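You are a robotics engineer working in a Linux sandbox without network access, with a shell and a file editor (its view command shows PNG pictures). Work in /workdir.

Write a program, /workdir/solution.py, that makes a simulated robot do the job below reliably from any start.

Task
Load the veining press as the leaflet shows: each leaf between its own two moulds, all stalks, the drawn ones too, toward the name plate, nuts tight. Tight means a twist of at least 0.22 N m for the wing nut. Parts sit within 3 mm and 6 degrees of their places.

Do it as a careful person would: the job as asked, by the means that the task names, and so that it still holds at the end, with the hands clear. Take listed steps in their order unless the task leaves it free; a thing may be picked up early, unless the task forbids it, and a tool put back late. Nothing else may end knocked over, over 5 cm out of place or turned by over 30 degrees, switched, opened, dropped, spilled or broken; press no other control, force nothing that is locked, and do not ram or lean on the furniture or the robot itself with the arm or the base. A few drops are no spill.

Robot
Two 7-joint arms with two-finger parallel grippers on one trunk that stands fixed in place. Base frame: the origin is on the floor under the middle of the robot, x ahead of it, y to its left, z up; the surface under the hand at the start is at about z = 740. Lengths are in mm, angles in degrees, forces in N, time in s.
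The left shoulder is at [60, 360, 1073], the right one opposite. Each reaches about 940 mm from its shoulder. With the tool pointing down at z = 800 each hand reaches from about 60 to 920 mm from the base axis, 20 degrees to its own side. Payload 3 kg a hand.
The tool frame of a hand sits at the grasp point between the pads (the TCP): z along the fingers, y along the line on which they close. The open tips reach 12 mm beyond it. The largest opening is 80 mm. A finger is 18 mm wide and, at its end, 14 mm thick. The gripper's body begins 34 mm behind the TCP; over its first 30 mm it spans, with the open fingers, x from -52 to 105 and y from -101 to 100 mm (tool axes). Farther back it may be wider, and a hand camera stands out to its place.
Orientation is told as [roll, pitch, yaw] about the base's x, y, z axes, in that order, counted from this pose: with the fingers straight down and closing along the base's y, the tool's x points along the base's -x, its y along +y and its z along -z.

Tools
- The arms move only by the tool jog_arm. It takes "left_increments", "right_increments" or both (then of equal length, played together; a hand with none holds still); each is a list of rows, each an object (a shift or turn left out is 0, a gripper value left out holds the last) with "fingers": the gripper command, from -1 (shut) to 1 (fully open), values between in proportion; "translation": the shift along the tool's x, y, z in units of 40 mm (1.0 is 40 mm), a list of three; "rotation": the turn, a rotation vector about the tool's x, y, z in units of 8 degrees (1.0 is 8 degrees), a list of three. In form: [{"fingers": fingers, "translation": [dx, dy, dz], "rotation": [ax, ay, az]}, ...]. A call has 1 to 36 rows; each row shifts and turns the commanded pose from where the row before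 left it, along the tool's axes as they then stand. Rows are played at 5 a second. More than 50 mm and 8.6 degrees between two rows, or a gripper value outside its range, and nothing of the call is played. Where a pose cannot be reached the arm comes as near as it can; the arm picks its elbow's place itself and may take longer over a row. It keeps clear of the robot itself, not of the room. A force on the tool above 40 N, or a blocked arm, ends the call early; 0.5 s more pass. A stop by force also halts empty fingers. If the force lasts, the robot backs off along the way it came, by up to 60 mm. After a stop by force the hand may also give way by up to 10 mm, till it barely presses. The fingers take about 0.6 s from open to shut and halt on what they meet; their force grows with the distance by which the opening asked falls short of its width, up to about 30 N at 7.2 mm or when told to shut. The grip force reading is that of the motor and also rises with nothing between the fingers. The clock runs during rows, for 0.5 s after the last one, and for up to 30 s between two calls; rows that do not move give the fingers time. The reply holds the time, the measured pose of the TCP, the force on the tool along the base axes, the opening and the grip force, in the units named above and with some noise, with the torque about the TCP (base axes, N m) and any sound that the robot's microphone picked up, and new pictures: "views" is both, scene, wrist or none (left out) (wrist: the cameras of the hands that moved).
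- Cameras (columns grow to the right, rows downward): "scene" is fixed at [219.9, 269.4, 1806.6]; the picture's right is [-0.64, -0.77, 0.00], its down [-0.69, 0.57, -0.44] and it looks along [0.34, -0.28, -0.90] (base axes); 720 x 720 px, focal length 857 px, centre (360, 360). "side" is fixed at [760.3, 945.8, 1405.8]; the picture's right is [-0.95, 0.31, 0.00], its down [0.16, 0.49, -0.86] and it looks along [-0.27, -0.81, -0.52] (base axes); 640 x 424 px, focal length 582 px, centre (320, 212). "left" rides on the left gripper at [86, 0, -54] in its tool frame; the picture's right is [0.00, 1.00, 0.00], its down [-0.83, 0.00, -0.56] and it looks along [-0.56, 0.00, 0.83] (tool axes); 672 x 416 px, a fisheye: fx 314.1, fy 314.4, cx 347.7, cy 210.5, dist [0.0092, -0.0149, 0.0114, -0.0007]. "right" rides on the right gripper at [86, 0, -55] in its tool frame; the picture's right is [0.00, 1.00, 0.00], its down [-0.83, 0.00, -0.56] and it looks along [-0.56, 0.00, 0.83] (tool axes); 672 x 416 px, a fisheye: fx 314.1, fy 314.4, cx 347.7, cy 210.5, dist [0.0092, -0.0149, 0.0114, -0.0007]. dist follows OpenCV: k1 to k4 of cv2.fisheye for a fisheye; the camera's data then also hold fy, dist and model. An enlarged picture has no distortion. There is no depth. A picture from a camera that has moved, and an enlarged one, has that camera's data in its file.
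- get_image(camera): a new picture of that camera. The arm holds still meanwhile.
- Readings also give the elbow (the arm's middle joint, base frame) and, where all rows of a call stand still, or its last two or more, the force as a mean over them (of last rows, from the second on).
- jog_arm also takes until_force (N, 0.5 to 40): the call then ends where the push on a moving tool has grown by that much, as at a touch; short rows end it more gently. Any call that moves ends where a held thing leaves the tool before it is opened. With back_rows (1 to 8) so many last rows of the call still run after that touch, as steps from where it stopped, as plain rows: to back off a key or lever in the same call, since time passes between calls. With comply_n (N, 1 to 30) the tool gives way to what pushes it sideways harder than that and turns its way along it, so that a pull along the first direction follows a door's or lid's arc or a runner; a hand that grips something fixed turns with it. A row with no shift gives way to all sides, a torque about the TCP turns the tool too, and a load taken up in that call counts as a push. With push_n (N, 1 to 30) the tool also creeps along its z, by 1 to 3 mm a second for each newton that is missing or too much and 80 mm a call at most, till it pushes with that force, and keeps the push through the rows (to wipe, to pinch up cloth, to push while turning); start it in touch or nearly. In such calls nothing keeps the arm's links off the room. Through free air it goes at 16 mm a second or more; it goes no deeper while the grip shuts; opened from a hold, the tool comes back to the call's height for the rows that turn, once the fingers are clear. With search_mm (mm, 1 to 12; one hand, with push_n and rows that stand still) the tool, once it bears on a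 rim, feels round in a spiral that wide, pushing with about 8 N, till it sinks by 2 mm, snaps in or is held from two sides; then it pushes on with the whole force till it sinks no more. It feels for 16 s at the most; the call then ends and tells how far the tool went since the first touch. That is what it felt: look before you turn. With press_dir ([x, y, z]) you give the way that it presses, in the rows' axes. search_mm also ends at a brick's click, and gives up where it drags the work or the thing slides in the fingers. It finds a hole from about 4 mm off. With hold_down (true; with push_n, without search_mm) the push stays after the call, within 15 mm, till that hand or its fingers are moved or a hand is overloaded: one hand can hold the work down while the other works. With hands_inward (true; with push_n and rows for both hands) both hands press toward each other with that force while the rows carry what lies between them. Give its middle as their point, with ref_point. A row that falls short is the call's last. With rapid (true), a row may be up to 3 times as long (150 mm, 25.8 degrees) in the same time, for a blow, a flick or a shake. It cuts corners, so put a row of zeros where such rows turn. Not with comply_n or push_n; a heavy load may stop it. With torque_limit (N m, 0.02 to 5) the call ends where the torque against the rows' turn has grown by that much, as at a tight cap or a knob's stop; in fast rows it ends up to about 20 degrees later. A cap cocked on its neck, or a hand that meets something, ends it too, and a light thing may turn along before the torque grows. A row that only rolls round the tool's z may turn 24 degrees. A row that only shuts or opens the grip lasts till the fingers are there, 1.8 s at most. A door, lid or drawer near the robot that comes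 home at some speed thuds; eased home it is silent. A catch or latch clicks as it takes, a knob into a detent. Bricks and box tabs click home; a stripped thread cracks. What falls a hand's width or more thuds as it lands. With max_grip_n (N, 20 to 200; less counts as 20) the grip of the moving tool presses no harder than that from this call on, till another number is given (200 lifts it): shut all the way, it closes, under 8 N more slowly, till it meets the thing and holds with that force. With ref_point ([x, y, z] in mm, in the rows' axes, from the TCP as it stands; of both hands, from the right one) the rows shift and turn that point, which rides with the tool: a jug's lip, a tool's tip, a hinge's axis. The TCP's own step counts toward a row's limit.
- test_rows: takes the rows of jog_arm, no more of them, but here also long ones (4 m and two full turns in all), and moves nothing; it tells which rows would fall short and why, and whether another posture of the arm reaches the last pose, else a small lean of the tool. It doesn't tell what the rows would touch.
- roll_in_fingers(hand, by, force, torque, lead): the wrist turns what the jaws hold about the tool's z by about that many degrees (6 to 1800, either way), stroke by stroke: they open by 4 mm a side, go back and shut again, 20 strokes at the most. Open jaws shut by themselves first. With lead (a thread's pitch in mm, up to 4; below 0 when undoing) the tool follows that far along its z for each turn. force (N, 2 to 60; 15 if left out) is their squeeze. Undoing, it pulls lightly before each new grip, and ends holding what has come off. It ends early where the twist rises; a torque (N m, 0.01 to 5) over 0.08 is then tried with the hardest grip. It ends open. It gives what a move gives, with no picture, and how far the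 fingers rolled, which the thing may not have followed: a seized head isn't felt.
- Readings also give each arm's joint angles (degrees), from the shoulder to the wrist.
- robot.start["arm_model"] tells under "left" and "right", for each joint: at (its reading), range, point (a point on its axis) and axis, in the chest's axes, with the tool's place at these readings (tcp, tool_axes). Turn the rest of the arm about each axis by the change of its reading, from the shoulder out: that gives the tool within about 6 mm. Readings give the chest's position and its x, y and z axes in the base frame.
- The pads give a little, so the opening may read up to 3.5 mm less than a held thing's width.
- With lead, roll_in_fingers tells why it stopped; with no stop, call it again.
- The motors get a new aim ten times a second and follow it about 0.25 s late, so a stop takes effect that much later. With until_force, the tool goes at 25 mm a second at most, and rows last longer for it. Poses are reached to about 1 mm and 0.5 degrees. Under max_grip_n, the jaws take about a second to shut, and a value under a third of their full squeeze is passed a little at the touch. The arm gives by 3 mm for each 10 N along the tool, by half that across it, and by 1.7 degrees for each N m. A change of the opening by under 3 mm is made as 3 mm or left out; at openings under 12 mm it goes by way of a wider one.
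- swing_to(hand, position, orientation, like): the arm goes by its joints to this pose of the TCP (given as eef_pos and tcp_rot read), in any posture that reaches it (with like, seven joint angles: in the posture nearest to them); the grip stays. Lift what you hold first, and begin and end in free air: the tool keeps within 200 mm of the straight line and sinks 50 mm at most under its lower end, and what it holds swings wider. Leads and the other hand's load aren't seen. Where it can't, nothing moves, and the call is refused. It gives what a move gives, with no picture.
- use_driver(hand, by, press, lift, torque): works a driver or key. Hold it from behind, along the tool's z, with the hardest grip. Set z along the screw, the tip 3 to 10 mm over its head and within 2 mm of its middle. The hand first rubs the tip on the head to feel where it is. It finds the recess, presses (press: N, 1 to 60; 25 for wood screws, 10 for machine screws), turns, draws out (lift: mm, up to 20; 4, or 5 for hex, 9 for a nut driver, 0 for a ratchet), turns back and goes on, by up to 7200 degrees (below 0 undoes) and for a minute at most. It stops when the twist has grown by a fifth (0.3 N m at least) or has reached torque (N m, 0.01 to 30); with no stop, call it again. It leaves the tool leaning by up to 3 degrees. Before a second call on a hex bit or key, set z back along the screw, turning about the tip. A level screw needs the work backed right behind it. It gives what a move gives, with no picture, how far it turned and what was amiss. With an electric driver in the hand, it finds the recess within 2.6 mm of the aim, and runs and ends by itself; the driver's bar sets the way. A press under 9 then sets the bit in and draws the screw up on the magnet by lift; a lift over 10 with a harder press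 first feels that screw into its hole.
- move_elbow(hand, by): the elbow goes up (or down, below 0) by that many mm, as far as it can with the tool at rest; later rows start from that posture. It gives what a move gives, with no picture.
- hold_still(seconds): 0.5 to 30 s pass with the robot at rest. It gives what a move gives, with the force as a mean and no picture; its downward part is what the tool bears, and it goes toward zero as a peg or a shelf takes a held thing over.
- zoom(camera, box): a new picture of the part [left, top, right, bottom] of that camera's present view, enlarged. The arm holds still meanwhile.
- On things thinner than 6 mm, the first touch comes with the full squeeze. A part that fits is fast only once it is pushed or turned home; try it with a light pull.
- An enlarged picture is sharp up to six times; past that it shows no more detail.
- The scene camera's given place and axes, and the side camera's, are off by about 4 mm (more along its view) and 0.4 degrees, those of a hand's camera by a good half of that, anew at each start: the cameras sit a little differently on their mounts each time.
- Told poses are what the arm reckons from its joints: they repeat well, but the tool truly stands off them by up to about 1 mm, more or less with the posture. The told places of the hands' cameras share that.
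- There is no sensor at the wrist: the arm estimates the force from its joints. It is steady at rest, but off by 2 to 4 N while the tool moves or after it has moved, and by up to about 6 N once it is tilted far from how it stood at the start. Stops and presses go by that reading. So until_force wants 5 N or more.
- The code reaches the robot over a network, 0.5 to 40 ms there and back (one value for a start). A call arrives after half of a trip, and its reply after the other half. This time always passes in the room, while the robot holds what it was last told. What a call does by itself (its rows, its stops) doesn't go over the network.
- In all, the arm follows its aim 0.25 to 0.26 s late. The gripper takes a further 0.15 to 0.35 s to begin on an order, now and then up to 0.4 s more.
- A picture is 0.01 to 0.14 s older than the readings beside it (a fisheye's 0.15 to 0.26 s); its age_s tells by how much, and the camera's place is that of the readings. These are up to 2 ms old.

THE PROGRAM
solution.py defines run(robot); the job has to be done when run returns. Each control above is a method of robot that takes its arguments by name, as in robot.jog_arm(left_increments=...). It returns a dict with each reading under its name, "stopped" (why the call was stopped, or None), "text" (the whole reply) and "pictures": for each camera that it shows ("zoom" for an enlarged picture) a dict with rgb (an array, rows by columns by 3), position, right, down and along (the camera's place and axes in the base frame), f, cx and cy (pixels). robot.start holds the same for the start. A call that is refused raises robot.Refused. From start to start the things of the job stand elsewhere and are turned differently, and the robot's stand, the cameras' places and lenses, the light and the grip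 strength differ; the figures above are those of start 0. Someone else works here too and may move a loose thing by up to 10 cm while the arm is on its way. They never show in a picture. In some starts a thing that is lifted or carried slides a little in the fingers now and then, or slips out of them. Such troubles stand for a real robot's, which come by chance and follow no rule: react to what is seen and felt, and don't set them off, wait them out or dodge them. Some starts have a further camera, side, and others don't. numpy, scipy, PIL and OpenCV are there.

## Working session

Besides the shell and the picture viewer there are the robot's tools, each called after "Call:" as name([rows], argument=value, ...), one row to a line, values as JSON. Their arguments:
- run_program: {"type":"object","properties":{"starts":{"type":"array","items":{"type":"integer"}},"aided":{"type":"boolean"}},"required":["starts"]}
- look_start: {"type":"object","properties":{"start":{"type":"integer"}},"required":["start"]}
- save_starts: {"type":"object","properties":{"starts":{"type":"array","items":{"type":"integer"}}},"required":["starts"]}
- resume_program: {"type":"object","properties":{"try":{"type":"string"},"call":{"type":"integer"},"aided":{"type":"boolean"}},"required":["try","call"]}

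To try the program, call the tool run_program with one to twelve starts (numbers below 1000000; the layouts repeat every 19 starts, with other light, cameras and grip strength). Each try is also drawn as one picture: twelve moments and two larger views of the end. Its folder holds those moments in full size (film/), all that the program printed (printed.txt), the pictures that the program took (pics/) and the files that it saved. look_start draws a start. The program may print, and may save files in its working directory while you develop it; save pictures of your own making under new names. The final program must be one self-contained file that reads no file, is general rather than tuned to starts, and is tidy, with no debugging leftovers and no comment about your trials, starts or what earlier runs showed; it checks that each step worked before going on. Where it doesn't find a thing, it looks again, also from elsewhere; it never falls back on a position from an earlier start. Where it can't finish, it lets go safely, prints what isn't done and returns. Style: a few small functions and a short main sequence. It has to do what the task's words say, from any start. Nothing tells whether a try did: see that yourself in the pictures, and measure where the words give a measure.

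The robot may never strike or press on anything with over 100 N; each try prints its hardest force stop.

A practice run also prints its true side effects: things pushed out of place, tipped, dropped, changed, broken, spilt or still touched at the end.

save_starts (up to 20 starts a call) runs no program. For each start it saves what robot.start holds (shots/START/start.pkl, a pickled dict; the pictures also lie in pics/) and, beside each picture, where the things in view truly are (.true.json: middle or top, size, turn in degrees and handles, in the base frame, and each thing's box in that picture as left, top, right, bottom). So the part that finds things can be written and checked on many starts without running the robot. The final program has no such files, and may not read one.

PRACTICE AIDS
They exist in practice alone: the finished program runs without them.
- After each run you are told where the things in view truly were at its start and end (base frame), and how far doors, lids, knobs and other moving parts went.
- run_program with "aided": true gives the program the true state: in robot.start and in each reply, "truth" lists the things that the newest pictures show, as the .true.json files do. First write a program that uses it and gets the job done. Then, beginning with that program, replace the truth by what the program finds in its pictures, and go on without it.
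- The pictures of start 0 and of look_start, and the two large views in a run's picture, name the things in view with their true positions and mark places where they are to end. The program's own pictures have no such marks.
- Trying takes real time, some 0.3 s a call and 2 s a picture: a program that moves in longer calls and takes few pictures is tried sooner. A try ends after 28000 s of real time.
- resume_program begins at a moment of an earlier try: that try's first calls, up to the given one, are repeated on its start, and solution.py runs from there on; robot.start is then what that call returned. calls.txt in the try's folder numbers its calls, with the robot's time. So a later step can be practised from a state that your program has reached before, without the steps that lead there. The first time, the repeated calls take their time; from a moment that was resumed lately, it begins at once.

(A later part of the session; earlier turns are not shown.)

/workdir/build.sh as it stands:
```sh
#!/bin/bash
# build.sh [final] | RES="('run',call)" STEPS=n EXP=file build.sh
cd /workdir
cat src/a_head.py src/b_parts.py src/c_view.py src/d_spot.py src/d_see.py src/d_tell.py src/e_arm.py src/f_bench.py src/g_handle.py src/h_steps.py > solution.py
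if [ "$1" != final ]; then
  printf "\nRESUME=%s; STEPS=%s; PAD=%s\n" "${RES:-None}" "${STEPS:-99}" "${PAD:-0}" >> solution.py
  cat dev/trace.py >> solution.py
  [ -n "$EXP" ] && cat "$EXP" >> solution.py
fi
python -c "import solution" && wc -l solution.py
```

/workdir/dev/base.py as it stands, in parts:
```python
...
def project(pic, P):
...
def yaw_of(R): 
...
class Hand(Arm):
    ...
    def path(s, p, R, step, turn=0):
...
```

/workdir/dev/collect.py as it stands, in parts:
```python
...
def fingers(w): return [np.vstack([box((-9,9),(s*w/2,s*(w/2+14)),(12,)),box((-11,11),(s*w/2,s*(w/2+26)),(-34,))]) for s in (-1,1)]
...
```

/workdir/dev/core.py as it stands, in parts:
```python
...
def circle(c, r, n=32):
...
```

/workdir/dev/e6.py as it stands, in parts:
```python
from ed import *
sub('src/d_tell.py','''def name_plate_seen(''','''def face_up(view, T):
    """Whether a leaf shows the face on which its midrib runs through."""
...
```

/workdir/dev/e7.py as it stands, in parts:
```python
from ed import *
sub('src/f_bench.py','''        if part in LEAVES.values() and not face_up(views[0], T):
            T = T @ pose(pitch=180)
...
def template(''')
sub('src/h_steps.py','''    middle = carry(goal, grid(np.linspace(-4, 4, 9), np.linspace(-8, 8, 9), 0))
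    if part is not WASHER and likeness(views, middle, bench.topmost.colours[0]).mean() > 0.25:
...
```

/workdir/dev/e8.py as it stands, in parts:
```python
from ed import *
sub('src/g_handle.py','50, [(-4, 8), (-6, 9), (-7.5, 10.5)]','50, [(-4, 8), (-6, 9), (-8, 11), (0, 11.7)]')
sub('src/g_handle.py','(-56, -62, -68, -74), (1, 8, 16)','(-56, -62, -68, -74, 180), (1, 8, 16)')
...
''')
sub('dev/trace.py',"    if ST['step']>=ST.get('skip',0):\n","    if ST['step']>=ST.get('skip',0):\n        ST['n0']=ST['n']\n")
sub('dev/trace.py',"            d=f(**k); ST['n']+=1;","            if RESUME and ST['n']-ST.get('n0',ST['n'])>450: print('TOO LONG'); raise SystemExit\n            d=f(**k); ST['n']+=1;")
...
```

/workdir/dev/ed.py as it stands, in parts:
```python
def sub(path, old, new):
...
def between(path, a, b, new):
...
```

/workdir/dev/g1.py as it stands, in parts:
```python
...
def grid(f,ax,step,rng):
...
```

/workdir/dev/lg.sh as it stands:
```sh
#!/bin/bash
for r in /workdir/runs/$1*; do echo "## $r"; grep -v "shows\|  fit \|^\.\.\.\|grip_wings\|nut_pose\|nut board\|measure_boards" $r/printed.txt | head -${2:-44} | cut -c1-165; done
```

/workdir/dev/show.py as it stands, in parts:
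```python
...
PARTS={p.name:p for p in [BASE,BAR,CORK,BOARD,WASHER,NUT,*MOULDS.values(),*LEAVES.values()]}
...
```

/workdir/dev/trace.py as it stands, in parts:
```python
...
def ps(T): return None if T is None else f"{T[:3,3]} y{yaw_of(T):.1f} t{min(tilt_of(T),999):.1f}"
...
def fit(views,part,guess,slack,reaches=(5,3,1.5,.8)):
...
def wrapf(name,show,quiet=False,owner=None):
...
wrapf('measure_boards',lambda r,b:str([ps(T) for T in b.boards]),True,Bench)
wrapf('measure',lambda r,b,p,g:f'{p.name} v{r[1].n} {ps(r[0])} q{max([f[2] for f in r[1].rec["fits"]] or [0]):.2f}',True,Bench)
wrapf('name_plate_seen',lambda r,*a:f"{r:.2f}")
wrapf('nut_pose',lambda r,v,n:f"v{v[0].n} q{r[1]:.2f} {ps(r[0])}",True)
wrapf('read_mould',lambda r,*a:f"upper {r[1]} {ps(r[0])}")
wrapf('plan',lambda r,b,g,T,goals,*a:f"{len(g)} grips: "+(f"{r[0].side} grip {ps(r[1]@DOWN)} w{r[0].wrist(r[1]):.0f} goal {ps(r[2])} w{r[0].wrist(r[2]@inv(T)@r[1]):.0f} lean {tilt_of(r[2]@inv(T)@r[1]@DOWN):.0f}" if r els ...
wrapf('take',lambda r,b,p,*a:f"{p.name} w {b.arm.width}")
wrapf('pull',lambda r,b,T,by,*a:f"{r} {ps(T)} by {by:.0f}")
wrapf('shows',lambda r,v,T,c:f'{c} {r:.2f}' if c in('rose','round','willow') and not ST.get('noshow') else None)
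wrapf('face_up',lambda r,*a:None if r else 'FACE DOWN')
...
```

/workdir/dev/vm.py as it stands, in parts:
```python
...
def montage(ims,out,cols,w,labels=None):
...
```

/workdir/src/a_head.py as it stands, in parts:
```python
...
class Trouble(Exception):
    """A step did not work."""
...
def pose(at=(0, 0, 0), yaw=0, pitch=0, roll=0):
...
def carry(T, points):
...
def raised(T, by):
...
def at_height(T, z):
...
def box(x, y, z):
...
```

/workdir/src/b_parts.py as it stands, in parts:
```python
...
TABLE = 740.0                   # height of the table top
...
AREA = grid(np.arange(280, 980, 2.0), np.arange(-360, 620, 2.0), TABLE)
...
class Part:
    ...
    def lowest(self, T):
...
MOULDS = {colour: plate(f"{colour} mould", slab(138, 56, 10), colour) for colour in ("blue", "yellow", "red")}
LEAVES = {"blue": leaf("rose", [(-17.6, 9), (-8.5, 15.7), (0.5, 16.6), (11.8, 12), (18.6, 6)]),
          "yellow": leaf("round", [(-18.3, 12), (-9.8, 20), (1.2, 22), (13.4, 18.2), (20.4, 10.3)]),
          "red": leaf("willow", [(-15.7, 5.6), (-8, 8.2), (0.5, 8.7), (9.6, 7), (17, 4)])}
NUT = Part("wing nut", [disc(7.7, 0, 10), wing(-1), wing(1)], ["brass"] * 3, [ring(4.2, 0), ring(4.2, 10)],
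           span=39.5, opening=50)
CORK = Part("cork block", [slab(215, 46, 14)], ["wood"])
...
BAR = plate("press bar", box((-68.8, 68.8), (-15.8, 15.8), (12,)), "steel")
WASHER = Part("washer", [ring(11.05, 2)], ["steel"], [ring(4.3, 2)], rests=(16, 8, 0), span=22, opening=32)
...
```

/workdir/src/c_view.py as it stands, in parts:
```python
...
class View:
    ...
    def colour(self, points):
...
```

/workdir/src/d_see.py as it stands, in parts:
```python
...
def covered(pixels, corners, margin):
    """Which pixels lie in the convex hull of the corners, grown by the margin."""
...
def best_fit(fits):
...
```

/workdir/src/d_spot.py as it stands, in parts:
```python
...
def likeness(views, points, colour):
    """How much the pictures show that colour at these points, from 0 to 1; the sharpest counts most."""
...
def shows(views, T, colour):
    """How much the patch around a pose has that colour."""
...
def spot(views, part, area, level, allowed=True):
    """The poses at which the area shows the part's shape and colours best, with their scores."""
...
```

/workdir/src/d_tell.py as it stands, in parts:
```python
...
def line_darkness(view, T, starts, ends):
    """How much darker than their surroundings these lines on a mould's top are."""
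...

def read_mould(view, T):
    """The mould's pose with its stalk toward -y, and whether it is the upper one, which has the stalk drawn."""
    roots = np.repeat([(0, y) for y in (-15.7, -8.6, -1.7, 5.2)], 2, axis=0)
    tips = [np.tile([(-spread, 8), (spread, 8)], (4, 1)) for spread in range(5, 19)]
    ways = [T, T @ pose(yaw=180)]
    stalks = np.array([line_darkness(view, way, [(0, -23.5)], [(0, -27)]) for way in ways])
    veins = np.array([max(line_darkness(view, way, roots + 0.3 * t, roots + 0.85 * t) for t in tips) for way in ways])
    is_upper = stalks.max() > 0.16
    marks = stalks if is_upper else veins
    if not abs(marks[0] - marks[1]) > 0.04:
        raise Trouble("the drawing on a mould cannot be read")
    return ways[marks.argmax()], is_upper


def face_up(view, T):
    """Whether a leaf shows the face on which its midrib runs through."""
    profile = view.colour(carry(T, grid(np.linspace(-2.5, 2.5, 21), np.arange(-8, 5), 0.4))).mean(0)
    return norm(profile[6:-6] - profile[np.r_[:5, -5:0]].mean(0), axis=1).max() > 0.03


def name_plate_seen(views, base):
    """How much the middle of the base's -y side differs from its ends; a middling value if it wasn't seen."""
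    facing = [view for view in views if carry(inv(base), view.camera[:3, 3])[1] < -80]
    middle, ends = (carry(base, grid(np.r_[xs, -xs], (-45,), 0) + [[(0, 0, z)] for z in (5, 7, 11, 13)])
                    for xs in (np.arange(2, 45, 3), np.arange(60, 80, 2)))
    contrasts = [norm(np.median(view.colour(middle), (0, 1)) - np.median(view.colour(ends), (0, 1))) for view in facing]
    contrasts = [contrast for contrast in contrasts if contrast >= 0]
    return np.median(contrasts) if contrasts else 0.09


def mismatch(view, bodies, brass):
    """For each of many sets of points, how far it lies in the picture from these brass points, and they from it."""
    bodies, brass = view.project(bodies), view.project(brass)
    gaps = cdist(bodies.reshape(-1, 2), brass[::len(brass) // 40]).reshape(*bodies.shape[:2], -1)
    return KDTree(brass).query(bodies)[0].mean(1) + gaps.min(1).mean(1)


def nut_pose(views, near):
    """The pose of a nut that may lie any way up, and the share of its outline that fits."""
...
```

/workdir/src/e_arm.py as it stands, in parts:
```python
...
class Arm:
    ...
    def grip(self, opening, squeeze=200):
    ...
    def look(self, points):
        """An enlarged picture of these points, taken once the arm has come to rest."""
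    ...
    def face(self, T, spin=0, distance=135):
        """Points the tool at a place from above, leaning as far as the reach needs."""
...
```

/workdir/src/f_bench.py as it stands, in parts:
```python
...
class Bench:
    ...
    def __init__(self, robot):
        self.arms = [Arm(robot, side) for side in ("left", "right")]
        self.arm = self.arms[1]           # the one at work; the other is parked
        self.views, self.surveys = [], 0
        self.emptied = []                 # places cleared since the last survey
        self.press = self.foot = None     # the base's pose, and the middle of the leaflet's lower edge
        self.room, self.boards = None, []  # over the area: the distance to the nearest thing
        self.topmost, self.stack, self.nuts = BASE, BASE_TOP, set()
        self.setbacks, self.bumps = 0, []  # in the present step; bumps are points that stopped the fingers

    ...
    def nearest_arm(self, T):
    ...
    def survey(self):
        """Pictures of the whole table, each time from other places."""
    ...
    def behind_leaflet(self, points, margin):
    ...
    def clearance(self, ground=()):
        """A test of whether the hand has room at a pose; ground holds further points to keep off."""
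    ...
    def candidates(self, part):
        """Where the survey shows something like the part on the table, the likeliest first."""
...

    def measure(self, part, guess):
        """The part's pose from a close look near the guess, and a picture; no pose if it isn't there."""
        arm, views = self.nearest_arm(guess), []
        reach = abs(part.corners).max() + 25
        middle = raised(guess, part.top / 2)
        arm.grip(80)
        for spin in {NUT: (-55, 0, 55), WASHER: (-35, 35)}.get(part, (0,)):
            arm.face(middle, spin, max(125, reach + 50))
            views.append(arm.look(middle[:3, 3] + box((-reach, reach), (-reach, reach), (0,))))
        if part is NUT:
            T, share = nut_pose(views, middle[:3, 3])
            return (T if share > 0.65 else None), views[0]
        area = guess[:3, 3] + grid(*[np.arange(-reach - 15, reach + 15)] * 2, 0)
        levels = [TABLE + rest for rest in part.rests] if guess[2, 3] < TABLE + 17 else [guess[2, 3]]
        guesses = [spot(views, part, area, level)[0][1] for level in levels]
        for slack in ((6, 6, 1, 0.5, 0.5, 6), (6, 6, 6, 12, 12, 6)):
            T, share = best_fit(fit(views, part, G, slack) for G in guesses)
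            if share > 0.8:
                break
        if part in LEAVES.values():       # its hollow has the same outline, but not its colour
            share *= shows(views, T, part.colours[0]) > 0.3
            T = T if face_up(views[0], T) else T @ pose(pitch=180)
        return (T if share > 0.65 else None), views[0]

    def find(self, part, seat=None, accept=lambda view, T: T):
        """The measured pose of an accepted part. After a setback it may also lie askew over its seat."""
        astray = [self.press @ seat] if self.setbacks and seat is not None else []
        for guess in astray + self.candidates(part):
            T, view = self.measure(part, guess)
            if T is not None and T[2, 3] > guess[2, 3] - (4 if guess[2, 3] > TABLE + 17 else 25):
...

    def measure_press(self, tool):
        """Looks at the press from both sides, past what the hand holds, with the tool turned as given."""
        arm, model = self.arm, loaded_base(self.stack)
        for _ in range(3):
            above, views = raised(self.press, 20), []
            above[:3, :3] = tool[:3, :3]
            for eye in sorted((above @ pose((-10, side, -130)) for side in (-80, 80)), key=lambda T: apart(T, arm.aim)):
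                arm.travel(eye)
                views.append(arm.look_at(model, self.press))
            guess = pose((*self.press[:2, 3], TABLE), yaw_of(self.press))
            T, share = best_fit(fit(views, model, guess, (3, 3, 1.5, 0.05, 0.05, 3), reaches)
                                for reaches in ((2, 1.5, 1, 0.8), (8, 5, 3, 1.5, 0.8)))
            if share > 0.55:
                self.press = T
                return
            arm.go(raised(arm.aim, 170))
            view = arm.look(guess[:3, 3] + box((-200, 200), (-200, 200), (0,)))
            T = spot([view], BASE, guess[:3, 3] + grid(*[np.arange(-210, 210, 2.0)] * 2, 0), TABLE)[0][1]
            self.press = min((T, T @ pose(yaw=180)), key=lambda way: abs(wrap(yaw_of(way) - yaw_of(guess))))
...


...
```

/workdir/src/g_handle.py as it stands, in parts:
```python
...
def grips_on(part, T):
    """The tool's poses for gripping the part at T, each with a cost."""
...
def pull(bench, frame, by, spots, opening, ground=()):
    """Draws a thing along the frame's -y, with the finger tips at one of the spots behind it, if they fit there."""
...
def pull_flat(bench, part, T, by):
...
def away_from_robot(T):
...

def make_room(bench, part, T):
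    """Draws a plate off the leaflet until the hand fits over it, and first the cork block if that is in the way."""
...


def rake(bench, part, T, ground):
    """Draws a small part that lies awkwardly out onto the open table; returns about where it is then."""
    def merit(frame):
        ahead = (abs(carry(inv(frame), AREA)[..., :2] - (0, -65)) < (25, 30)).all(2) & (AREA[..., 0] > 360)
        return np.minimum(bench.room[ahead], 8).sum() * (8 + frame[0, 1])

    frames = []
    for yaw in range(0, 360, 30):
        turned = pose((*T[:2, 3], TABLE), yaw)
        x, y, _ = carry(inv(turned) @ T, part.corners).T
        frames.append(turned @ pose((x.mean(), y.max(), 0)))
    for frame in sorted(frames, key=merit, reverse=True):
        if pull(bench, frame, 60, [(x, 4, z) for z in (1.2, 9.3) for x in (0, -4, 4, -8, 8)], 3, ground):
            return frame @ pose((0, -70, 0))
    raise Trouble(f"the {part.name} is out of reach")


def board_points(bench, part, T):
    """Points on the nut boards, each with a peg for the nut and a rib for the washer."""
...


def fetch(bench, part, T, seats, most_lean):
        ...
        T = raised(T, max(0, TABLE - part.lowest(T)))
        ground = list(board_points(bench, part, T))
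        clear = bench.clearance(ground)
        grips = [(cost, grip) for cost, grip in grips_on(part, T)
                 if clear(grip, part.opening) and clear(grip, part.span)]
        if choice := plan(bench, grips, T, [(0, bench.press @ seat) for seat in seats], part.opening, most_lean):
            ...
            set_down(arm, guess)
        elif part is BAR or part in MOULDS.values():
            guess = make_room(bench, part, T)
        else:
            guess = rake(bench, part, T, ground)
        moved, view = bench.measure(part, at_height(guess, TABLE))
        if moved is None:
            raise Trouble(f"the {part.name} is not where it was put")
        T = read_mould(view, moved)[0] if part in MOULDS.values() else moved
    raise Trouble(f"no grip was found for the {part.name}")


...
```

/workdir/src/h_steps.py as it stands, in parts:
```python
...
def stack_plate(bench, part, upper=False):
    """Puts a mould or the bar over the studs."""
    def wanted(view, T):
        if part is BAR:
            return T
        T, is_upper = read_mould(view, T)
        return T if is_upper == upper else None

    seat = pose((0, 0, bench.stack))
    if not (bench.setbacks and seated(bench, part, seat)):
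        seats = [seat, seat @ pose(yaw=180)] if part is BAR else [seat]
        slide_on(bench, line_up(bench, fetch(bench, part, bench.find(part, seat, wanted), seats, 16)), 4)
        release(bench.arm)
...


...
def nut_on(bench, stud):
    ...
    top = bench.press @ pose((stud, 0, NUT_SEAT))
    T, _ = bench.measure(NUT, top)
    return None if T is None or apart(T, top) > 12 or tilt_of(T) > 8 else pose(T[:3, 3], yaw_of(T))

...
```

View /tmp/a.png

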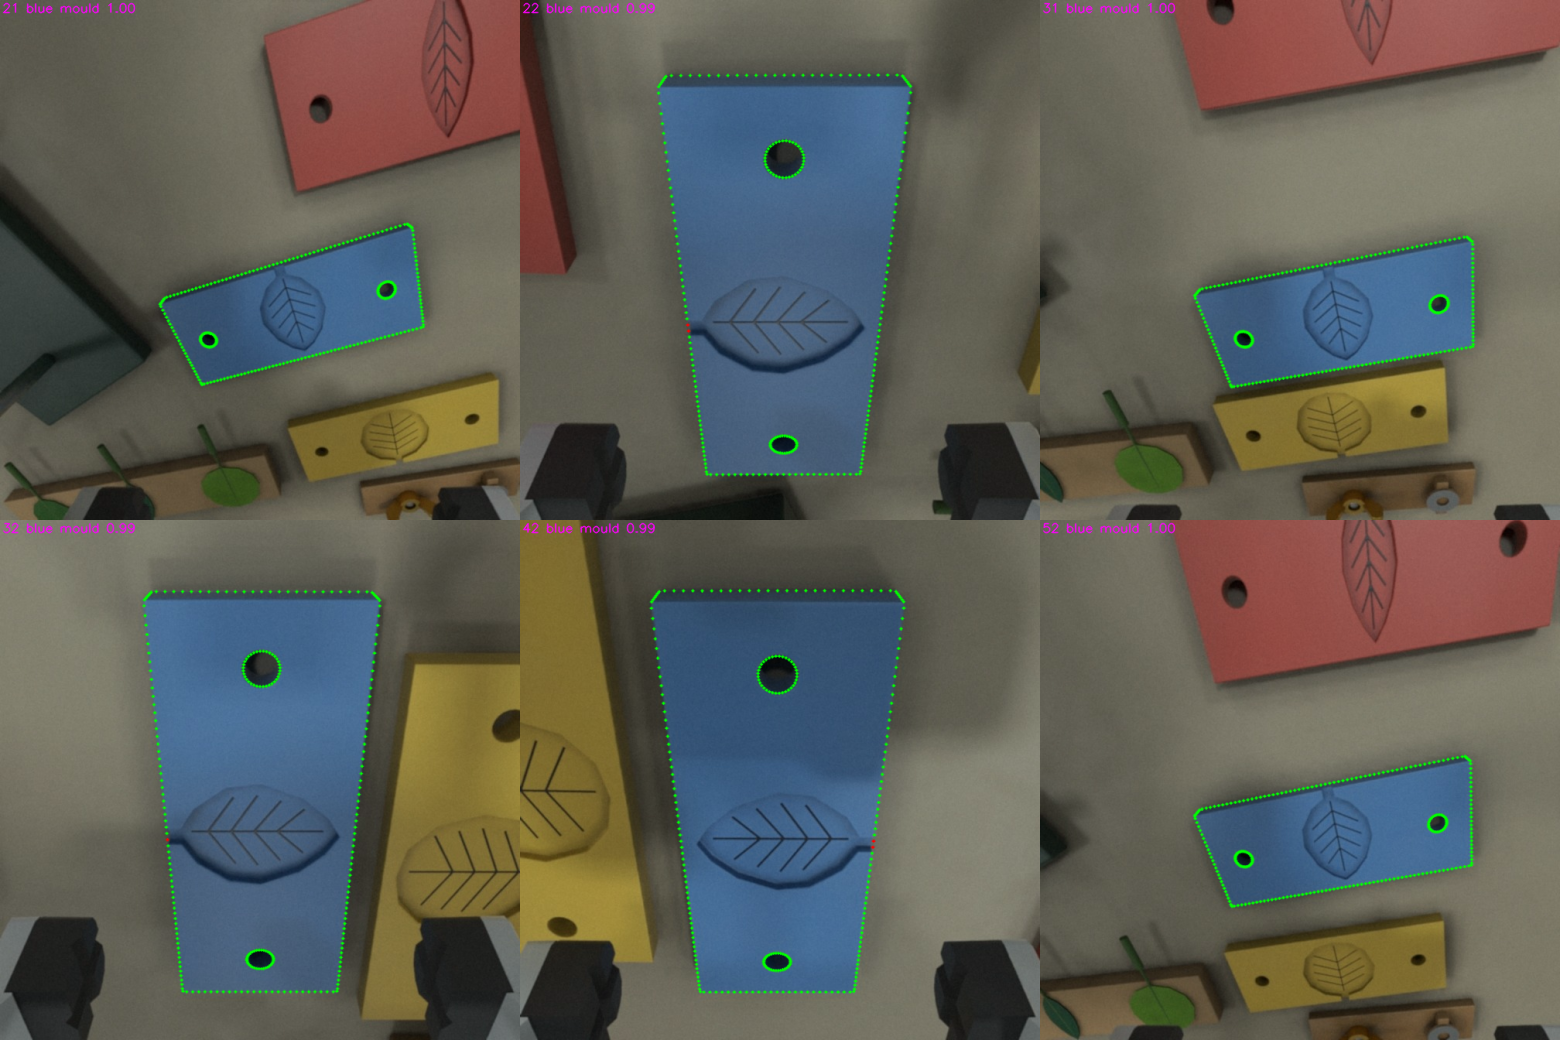

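```bash
cd /workdir/dev; cat > e9.py <<'E'
from ed import *
sub('src/d_tell.py','''def mismatch(''','''def surroundings(view, part, T):
    """Points on whatever lies around a part on the table, taken to be nearly as high as the cork block."""
    points = grid(*[np.arange(-99, 100, 3) + middle for middle in T[:2, 3]], TABLE + 13)
    taken = (likeness([view], points, "table") < 0.2) & np.isfinite(view.colour(points)[..., 0])
    points = points[taken]
    for solid in [carry(T, part.corners), *view.in_the_way]:
        points = points[~covered(view.project(points), view.project(solid), 9)]
    return points


def mismatch(''')
sub('src/f_bench.py','''        self.views, self.surveys = [], 0
''','''        self.views, self.surveys = [], 0
        self.closeup = None               # the picture of the part measured last
''')
between('src/f_bench.py','    def measure(self, part, guess):','    def measure_press(','''    def measure(self, part, guess):
        """The part's pose from a close look near the guess; None if it isn't there."""
        arm, views = self.nearest_arm(guess), []
        reach = abs(part.corners).max() + 25
        middle = raised(guess, part.top / 2)
        arm.grip(80)
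        for spin in {NUT: (-55, 0, 55), WASHER: (-35, 35)}.get(part, (0,)):
            arm.face(middle, spin, max(125, reach + 50))
            views.append(arm.look(middle[:3, 3] + box((-reach, reach), (-reach, reach), (0,))))
        self.closeup = views[0]
        if part is NUT:
            T, share = nut_pose(views, middle[:3, 3])
        else:
            levels = [TABLE + rest for rest in part.rests] if guess[2, 3] < TABLE + 17 else [guess[2, 3]]
            T, share = flat_pose(views, part, [at_height(guess, level) for level in levels], reach + 15)
        return T if share > 0.65 else None

    def find(self, part, seat=None, upper=None):
        """The measured pose of a part. After a setback it may also lie askew over its seat."""
        astray = [self.press @ seat] if self.setbacks and seat is not None else []
        for guess in astray + self.candidates(part):
            T = self.measure(part, guess)
            if T is None or guess[2, 3] > TABLE + 17 and T[2, 3] < guess[2, 3] - 4:
                continue
            if part not in MOULDS.values() or is_upper(self.closeup, T) == upper:
                return T
        raise Trouble(f"no {part.name} was found")

''')
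between('src/d_tell.py','def read_mould(','def face_up(','''def stalk_darkness(view, T):
    return line_darkness(view, T, [(0, -23.5)], [(0, -27)])


def is_upper(view, T):
    """Only the upper moulds have the stalk drawn."""
    return stalk_darkness(view, T) > 0.16


def read_mould(view, T):
    """The mould's pose with its stalk toward -y; None if the drawing doesn't tell."""
    roots = np.repeat([(0, y) for y in (-15.7, -8.6, -1.7, 5.2)], 2, axis=0)
    tips = [np.tile([(-spread, 8), (spread, 8)], (4, 1)) for spread in range(5, 19)]
    ways = [T, T @ pose(yaw=180)]
    if any(is_upper(view, way) for way in ways):
        marks = [stalk_darkness(view, way) for way in ways]
    else:
        marks = [max(line_darkness(view, way, roots + 0.3 * t, roots + 0.85 * t) for t in tips) for way in ways]
    return ways[np.argmax(marks)] if abs(marks[0] - marks[1]) > 0.04 else None


''')
sub('src/d_tell.py','''def name_plate_seen(''','''def flat_pose(views, part, guesses, reach):
    """The pose of a part that lies about flat within reach of a guess, and the share of its outline that fits."""
    area = guesses[0][:3, 3] + grid(*[np.arange(-reach, reach)] * 2, 0)
    guesses = [spot(views, part, area, guess[2, 3])[0][1] for guess in guesses]
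    for slack in ((6, 6, 1, 0.5, 0.5, 6), (6, 6, 6, 12, 12, 6)):
        T, share = best_fit(fit(views, part, guess, slack) for guess in guesses)
        if share > 0.8:
            break
    if part.colours[0] not in ("steel", "wood") and shows(views, T @ pose((0, 0, part.top)), part.colours[0]) < 0.3:
        return None, 0
    if part in LEAVES.values() and not face_up(views[0], T):
        return T @ pose(pitch=180), share
    return read_mould(views[0], T) if part in MOULDS.values() else T, share


def name_plate_seen(''')
between('src/g_handle.py','def rake(','def board_points(','''def rake(bench, part, T, ground):
    """Draws a part that lies awkwardly out onto the open table; returns about where it is then."""
    ways = []
    for yaw in yaw_of(T) + np.arange(0, 360, 90 if part.rests == (0,) and part is not NUT else 30):
        turned = pose((*T[:2, 3], TABLE), yaw)
        low, high = (extreme(carry(inv(turned) @ T, part.corners), axis=0) for extreme in (np.min, np.max))
        x, y, _ = np.moveaxis(carry(inv(turned), AREA) - low, -1, 0)
        ahead = (-10 < x) & (x < high[0] - low[0] + 10) & (-65 < y) & (y < -10)
        room = np.minimum(bench.room, 8) * (AREA[..., 0] > 360)
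        frame = turned @ pose(((low[0] + high[0]) / 2, high[1], 0))
        ways.append((room[ahead].sum() / (high[0] - low[0] + 20) * (8 + frame[0, 1]), frame))
    for _, frame in sorted(ways, key=lambda way: -way[0]):
        if pull(bench, frame, 60, [(x, 4, z) for z in (1.2, 9.3) for x in (0, -4, 4, -8, 8)], 3, ground):
            return pose(-57 * frame[:3, 1]) @ T
    raise Trouble(f"the {part.name} is out of reach")


''')
sub('src/g_handle.py','''        ground = list(board_points(bench, part, T))
''','''        ground = list(board_points(bench, part, T))
        if bench.bumps and part.lowest(T) < TABLE + 3:
            ground.append(surroundings(bench.closeup, part, T))
''')
sub('src/g_handle.py','''        elif part is BAR or part in MOULDS.values():
            guess = make_room(bench, part, T)
''','''        elif part is BAR and bench.behind_leaflet(carry(T, BAR.corners), 80).any():
            guess = free_bar(bench, T)
''')
sub('src/g_handle.py','''        moved, view = bench.measure(part, at_height(guess, TABLE))
        if moved is None:
            raise Trouble(f"the {part.name} is not where it was put")
        T = read_mould(view, moved)[0] if part in MOULDS.values() else moved
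''','''        if (T := bench.measure(part, at_height(guess, TABLE))) is None:
            raise Trouble(f"the {part.name} is not where it was put")
''')
between('src/g_handle.py','def make_room(','def rake(','''def free_bar(bench, T):
    """Draws the bar off the leaflet until the hand fits over it, and first the cork block if that is in the way."""
    T, clear = away_from_robot(T), bench.clearance()
    for by in range(4, 100, 2):
        drawn = T @ pose((0, -by, 0))
        if any(clear(grip, BAR.opening) for _, grip in grips_on(BAR, drawn @ pose((0, 4, 0)))[::4]):
            break
    bench.survey()
    cork = away_from_robot(bench.find(CORK))
    needed = np.vstack([box((-69, 69), (-19,), (0,)), box((-25, 25), (-37,), (0,))])      # the bar, and a finger
    x, y, _ = carry(inv(cork) @ drawn, needed).T
    overlap = 23 - y[(abs(x) < 112) & (y > -40)].min(initial=23)
    if overlap > 0:
        pull_flat(bench, CORK, cork, min(overlap + 1, 40))
    pull_flat(bench, BAR, T, by)
    return drawn


''')
sub('src/h_steps.py','''    def wanted(view, T):
        if part is BAR:
            return T
        T, is_upper = read_mould(view, T)
        return T if is_upper == upper else None

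''','')
sub('src/h_steps.py','bench.find(part, seat, wanted)','bench.find(part, seat, upper)')
sub('src/h_steps.py','T, _ = bench.measure(NUT, top)','T = bench.measure(NUT, top)')
sub('src/f_bench.py','return T if share > 0.65 else None','return T if share > 0.65 else None')
sub('dev/trace.py','''wrapf('measure',lambda r,b,p,g:f'{p.name} v{r[1].n} {ps(r[0])} q{max([f[2] for f in r[1].rec["fits"]] or [0]):.2f}',True,Bench)''','''wrapf('measure',lambda r,b,p,g:f'{p.name} v{b.closeup.n} {ps(r)} q{max([f[2] for f in b.closeup.rec["fits"]] or [0]):.2f} shows {ST.get("shows",0):.2f}',True,Bench)
wrapf('surroundings',lambda r,*a:str(len(r))+' points')''')
sub('dev/trace.py','''wrapf('read_mould',lambda r,*a:f"upper {r[1]} {ps(r[0])}")\n''','')
sub('dev/trace.py','''wrapf('shows',lambda r,v,T,c:f'{c} {r:.2f}' if c in('rose','round','willow') and not ST.get('noshow') else None)''','''wrapf('shows',lambda r,v,T,c:ST.update(shows=r))''')
sub('dev/lg.sh','shows\\|','')
E
python e9.py; cd ..; grep -n "share > 0.65 else None" -B3 src/f_bench.py | head; cat > dev/t_sur.py <<'E'
from show import *
V=views('050_start95'); ims=[]
for i,col in ((21,'blue'),(31,'blue'),(52,'blue'),(62,'blue'),(97,'blue'),(106,'blue')):
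    v=V[i]; v.in_the_way=[carry(v.rec['pose'],f) for f in fingers(80)]; T=max(v.rec['fits'],key=lambda f:f[2])[1]
    P=surroundings(v,MOULDS[col],T); im=v.rgb.copy()
    for q in v.project(P): cv2.circle(im,tuple(int(x) for x in q),2,(255,0,255),-1)
    ims.append(im); print(i,shows([v],T@pose((0,0,10)),col),flat_pose([v],MOULDS[col],[T],100)[1])
V=views('043_start112')
for i in (189,161,173):
    v=V[i]; T=max(v.rec['fits'],key=lambda f:f[2])[1]
    P=surroundings(v,NUT,T); im=v.rgb.copy()
    for q in v.project(P): cv2.circle(im,tuple(int(x) for x in q),3,(255,0,255),-1)
    ims.append(im)
montage(ims,'/tmp/a.png',3,480)
E
cd dev; python t_sur.py
```

```text
132-        else:
133-            levels = [TABLE + rest for rest in part.rests] if guess[2, 3] < TABLE + 17 else [guess[2, 3]]
134-            T, share = flat_pose(views, part, [at_height(guess, level) for level in levels], reach + 15)
135:        return T if share > 0.65 else None
21 0.9999999999621245 0.9922178988326849
31 0.9999999999712353 1.0
52 0.999999999970433 1.0
62 0.9999999999570917 1.0
97 0.9999999999645762 0.9844357976653697
106 0.0 0
```

View /tmp/a.png

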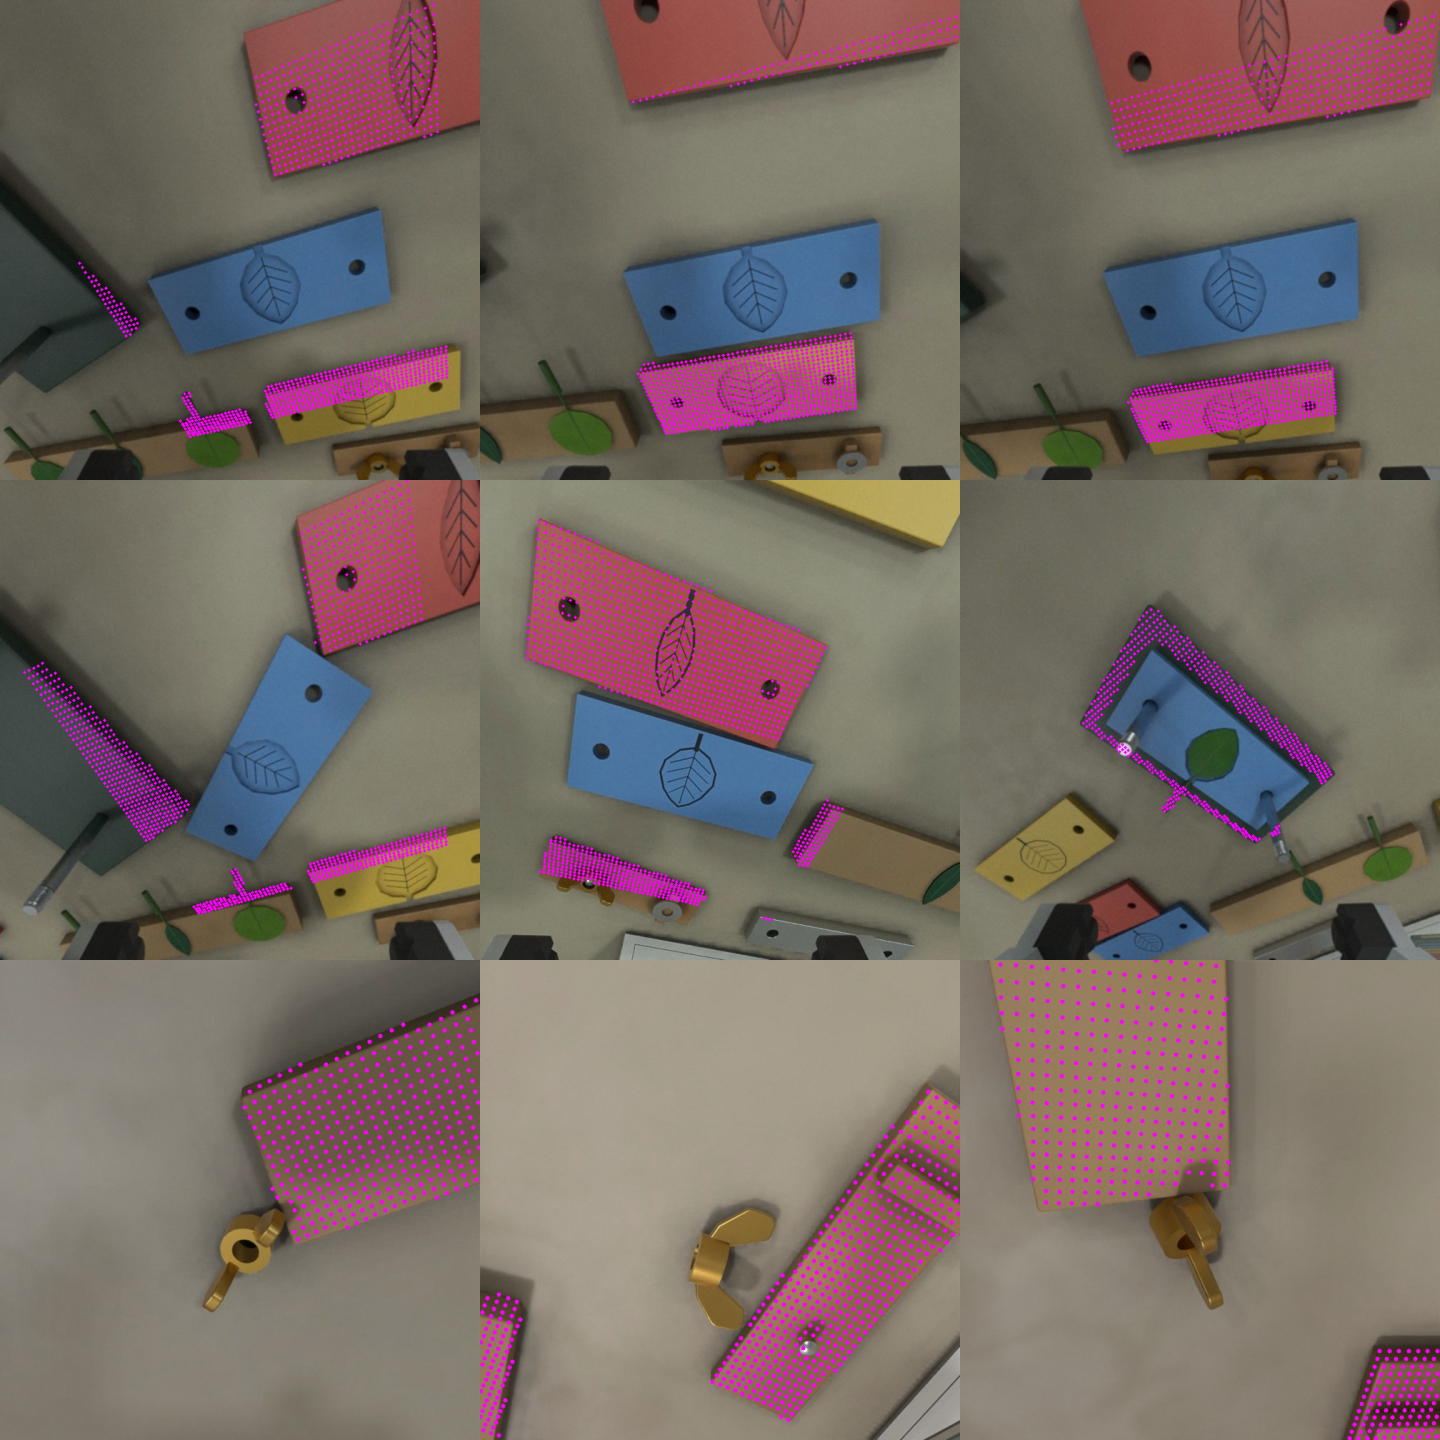

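```bash
cd /workdir/dev; sed -i 's/90 if part.rests == (0,) and part is not NUT else 30/90 if part.corners[:, 0].max() > 50 else 30/' ../src/g_handle.py; cat > t_sur2.py <<'E'
from show import *
for run in sorted(os.listdir('/workdir/runs'))[-22:]:
    if not os.path.exists(f'/workdir/runs/{run}/views.pkl'): continue
    V=views(run); out=[]
    for i,r in enumerate(V.recs):
        F=r['fits']
        if F and r['width']>79 and F[0][0] in PARTS and F[0][0] not in ('base','cork block','nut board'):
            n,T,q,*_=max(F,key=lambda f:f[2]); part=PARTS[n]
            if q>.8 and part.lowest(T)<743:
                v=V[i]; v.in_the_way=[carry(v.rec['pose'],f) for f in fingers(80)]
                P=surroundings(v,part,T)
                if part.span>30 and part is not NUT:
                    Q=carry(inv(T),P); Q=Q[abs(Q[:,0])<27]; d=abs(Q[:,1]).min(initial=99)-part.span/2
                else: d=cdist(P[:,:2],carry(T,part.corners)[:,:2]).min(initial=99)
                out.append(f'{n[:3]}{d:.0f}')
    print(run,' '.join(out[:16]))
E
python t_sur2.py
```

```text
036_start3 win99 win99 win99 win99 win99 win99 win99 win99 win99 win99 win99 win99
037_start2 win99 win99 win99 win2 win1 win1 win3 win1 win1 win3 win1 win1 win3 win1 win1 win3
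038_start2 win2 win2 win2 win99 win99 win99 win99 win99 win99
039_start102 blu28 blu17 blu28 yel32 yel19 yel32 red71 red71 red71 pre14 pre35 pre23 win99 win99 win99
040_start103 blu39 blu22 yel71 yel23 yel71 red71 red71 pre14 pre23 win99 win99 win99 win99 win99 win99
040_start105 blu55 blu20 yel39 yel14 yel40 red71
041_start105 blu55 blu20 yel38 yel14 yel39 red71 red71 pre38 pre23 win99 win99 win99
041_start109 blu29 blu33 yel32 yel25 yel31 red71 red71 red71 red71 red71 red71 pre16 pre22 win99 win99 win99
041_start110 blu69 blu14 yel39 yel29 yel39 red71 red71 pre27 pre27 win3 win1 win2 win3 win2 win1 win3
042_start110 win3 win1 win1 win99 win99 win99
043_start104 blu25 blu21 yel26 yel34 yel26 red71 red71 pre32 pre25 win3 win3 win2 win2 win3 win2 win3
043_start106 blu32 blu20 yel71 yel25 yel71 red71 red59 pre21 pre24
043_start107 blu21 blu23 yel49 yel28 yel50 red71 red71 pre36 pre27
043_start112 blu16 blu68 blu24 yel14 rou1 yel24 red71 red71 pre34 pre36 win3 win3 win3 win1 win1 win1
044_start107 
045_start112 rou8
046_start104 ros40 ros99 ros42 ros33 ros34 ros31 ros31 ros21 ros17 ros10 ros20 ros20 ros45 ros31 ros17 ros18
047_start104 ros34 ros63 ros78
048_start112 win27 win24 win26
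049_start107 pre36 pre42 pre24
050_start95 blu32 blu5 blu8 blu8 blu26 blu23 blu8 blu8
```

```bash
cd /workdir; PAD=25 EXP=/tmp/x.py ./build.sh; cat > dev/ev.sh <<'E'
#!/bin/bash
for r in /workdir/runs/$1*; do echo "## $r"; cut -c1-140 $r/printed.txt | grep -E "=====|Setback|Stopped|Error|Traceback|pull |DROPPED|FACE|short|left the tool|search|plan .*t(15|28|33|114|56|62|68|74|180)\.0 w[-0-9]* lean" | grep -v "Setback: dropped" | sed 's/stopped in row.*hand)//' | awk '/=====/{s=$0;next}{if(s){print s;s=""};print}' | head -${2:-30}; done
E
```

```text
1439 solution.py
```

Call:
run_program(starts=[99])

```text
start 99: the program ran to its end; ended at 565 s after 441 calls; force stops 0; side effects: none; picture: runs/051_start99/film.png
truly, at the start (base frame, mm): veining press base middle [481.0, 254.0, 789.0], turned -15.0 degrees; blue lower mould middle [579.0, 461.0, 745.0], turned -64.0 degrees; wired rose leaf middle [634.0, 129.0, 755.0], turned -102.0 degrees; blue upper mould middle [690.0, -24.0, 745.0], turned -98.0 degrees; yellow lower mould middle [696.0, 483.0, 745.0], turned -84.0 degrees; wired round leaf middle [665.0, 274.0, 755.0], turned -102.0 degrees; yellow upper mould middle [456.0, 53.0, 745.0], turned -124.0 degrees; red lower mould middle [428.0, 466.0, 745.0], turned -74.0 degrees; wired willow leaf middle [650.0, 202.0, 755.0], turned -102.0 degrees; red upper mould middle [584.0, -16.0, 745.0], turned -110.0 degrees; press bar middle [760.0, 246.0, 746.0], turned -92.0 degrees; washer middle [766.0, 466.0, 757.0], turned -90.0 degrees; washer middle [766.0, 66.0, 757.0], turned -90.0 degrees; wing nut middle [766.0, 405.0, 759.0], turned -90.0 degrees; wing nut middle [766.0, 5.0, 759.0], turned -90.0 degrees; nut board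 middle [766.0, 430.0, 748.0], turned -90.0 degrees
truly, at the end (base frame, mm): veining press base middle [481.0, 253.0, 789.0], turned -15.0 degrees; blue lower mould middle [513.0, 321.0, 745.0], turned -15.0 degrees; wired rose leaf middle [634.0, 129.0, 755.0], turned -102.0 degrees; blue upper mould middle [690.0, -24.0, 745.0], turned -98.0 degrees; yellow lower mould middle [696.0, 483.0, 745.0], turned -84.0 degrees; wired round leaf middle [665.0, 274.0, 755.0], turned -102.0 degrees; yellow upper mould middle [456.0, 53.0, 745.0], turned -124.0 degrees; red lower mould middle [428.0, 466.0, 745.0], turned -74.0 degrees; wired willow leaf middle [650.0, 202.0, 755.0], turned -102.0 degrees; red upper mould middle [584.0, -16.0, 745.0], turned -110.0 degrees; press bar middle [760.0, 246.0, 746.0], turned -92.0 degrees; washer middle [766.0, 466.0, 757.0], turned -90.0 degrees; washer middle [766.0, 66.0, 757.0], turned -90.0 degrees; wing nut middle [766.0, 405.0, 759.0], turned -90.0 degrees; wing nut middle [766.0, 5.0, 759.0], turned -90.0 degrees; cork block middle [667.0, 198.0, 747.0], turned -102.0 degrees
............................................................
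....................................................................................................
....................................................................................................
....................................................................................................
....................................................................................................
....................................................................................................
....................................................................................................
....................................................................................................
....................................................................................................
....................................................................................................
....................................................................................................
....................................................................................................
....................................................................................................
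....................................................................................................
....................................................................................................
....................................................................................................
....................................................................................................
....................................................................................................
....................................................................................................
....................................................................................................
....................................................................................................
....................................................................................................
....................................................................................................
....................................................................................................
....................................................................................................
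END real 280 s
```

```bash
cd /workdir; dev/ev.sh 051 90
```

```text
## /workdir/runs/051_start99
[83 111s] ===== 1 stack_plate blue mould
[99 133s] DROPPED blue mould at [466.9 256.8 885.1]
[139 182s] pull False [583.6 323.2 740. ] y-101.5 t0.0 by 60
[139 182s] pull False [448.3 350.6 740. ] y78.5 t0.0 by 60
Setback: the fingers are blocked
[186 244s] pull False [583.9 323.2 740. ] y-101.5 t0.0 by 60
[186 244s] pull False [448.6 350.7 740. ] y78.5 t0.0 by 60
[186 244s] pull False [510.7 309.5 740. ] y-191.5 t0.0 by 60
[195 261s] pull True [521.8 364.4 740. ] y-11.5 t0.0 by 60
[199 268s] pull False [579.9 303.1 740. ] y-105.0 t0.0 by 60
[199 268s] pull False [446.5 338.8 740. ] y75.0 t0.0 by 60
[199 268s] pull False [506.  293.9 740. ] y-195.0 t0.0 by 60
[199 268s] pull False [520.4 348.  740. ] y-15.0 t0.0 by 60
Setback: the blue mould is out of reach
[239 316s] pull False [579.5 302.7 740. ] y-104.9 t0.0 by 60
[239 316s] pull False [505.6 293.4 740. ] y-194.9 t0.0 by 60
[239 316s] pull False [446.1 338.2 740. ] y75.1 t0.0 by 60
[239 316s] pull False [520.  347.5 740. ] y-14.9 t0.0 by 60
Setback: the blue mould is out of reach
[279 367s] pull False [579.8 302.6 740. ] y-104.9 t0.0 by 60
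[279 367s] pull False [505.9 293.3 740. ] y-194.9 t0.0 by 60
[279 367s] pull False [446.4 338.1 740. ] y75.1 t0.0 by 60
[279 367s] pull False [520.3 347.5 740. ] y-14.9 t0.0 by 60
Setback: the blue mould is out of reach
[319 415s] pull False [579.7 302.6 740. ] y-104.9 t0.0 by 60
[319 415s] pull False [505.8 293.3 740. ] y-194.9 t0.0 by 60
[319 415s] pull False [446.3 338.2 740. ] y75.1 t0.0 by 60
[319 415s] pull False [520.2 347.4 740. ] y-14.9 t0.0 by 60
Setback: the blue mould is out of reach
[359 465s] pull False [579.8 302.8 740. ] y-104.9 t0.0 by 60
[359 465s] pull False [505.9 293.4 740. ] y-194.9 t0.0 by 60
[359 465s] pull False [446.4 338.2 740. ] y75.1 t0.0 by 60
[359 465s] pull False [520.3 347.6 740. ] y-14.9 t0.0 by 60
Setback: the blue mould is out of reach
[399 515s] pull False [579.7 302.5 740. ] y-104.9 t0.0 by 60
[399 515s] pull False [505.8 293.2 740. ] y-194.9 t0.0 by 60
[399 515s] pull False [446.4 338.1 740. ] y75.1 t0.0 by 60
[399 515s] pull False [520.3 347.4 740. ] y-14.9 t0.0 by 60
Setback: the blue mould is out of reach
[439 562s] pull False [579.5 302.6 740. ] y-104.9 t0.0 by 60
[439 562s] pull False [505.6 293.3 740. ] y-194.9 t0.0 by 60
[439 562s] pull False [446.2 338.1 740. ] y75.1 t0.0 by 60
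[439 562s] pull False [520.1 347.4 740. ] y-14.9 t0.0 by 60
Setback: the blue mould is out of reach
Stopped: too many setbacks. Not done: lower blue mould, rose leaf, upper blue mould, lower yellow mould, round leaf, upper yellow mould, low
```

```bash
cd /workdir; dev/lg.sh 051 50 | sed -n '8,45p'; python dev/show.py 051_start99 "[30,31,38,39,40]" 3 520
```

```text
[83 111s] ===== 1 stack_plate blue mould
[83 111s] candidates blue mould [[578, 460], [690, -22]]
[87 116s] measure blue mould v19 [578.7 460.7 741. ] y-64.3 t0.1 q1.00 shows 1.00
[88 116s] plan 39 grips: left grip [572.1 474.2 755. ] y-64.3 t0.1 w-77 goal [481.2 253.4 758. ] y-14.7 t0.0 w-1 lean 0
[98 130s] take blue mould w 55.9
[99 133s] SOUND ['heard: thud']
[99 133s] DROPPED blue mould at [466.9 256.8 885.1]
Setback: dropped
[130 174s] candidates blue mould [[516, 336], [690, -24]]
[135 178s] measure blue mould v28 [514.4 335.3 745.2] y-9.9 t2.8 q0.90 shows 1.00
[139 182s] measure blue mould v29 [515.9 336.9 741. ] y-11.5 t0.1 q1.00 shows 1.00
[139 182s] plan 0 grips: none
[139 182s] plan 0 grips: none
[139 182s] plan 0 grips: none
[139 182s] pull False [583.6 323.2 740. ] y-101.5 t0.0 by 60
[139 182s] plan 0 grips: none
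[139 182s] pull False [448.3 350.6 740. ] y78.5 t0.0 by 60
[140 182s] plan 4 grips: left grip [513.1 303.  756.1] y-101.5 t30.0 w-94 goal [522.9 371.2 740. ] y-191.5 t0.0 w-102 lean 30
[145 193s] lower touch 10.4 at [512.7 303.5 766.5] aim [513.1 303.  756.1]
Setback: the fingers are blocked
[177 235s] candidates blue mould [[516, 336], [690, -22]]
[182 240s] measure blue mould v37 [513.7 334.9 746. ] y-9.7 t3.1 q0.90 shows 1.00
[186 244s] measure blue mould v38 [516.3 337.  740.9] y-11.5 t0.1 q1.00 shows 1.00
[186 244s] surroundings 1294 points
[186 244s] plan 0 grips: none
[186 244s] plan 0 grips: none
[186 244s] plan 0 grips: none
[186 244s] pull False [583.9 323.2 740. ] y-101.5 t0.0 by 60
[186 244s] plan 0 grips: none
[186 244s] pull False [448.6 350.7 740. ] y78.5 t0.0 by 60
[186 244s] plan 0 grips: none
[186 244s] pull False [510.7 309.5 740. ] y-191.5 t0.0 by 60
[187 244s] plan 45 grips: left grip [523.8 373.8 763.2] y-101.5 t15.0 w-103 goal [509.3 302.7 740. ] y-11.5 t0.0 w-95 lean 15
[195 261s] pull True [521.8 364.4 740. ] y-11.5 t0.0 by 60
[199 268s] measure blue mould v39 [513.3 320.9 740.1] y-15.0 t0.5 q0.87 shows 1.00
[199 268s] surroundings 1287 points
[199 268s] plan 0 grips: none
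[199 268s] plan 0 grips: none
```

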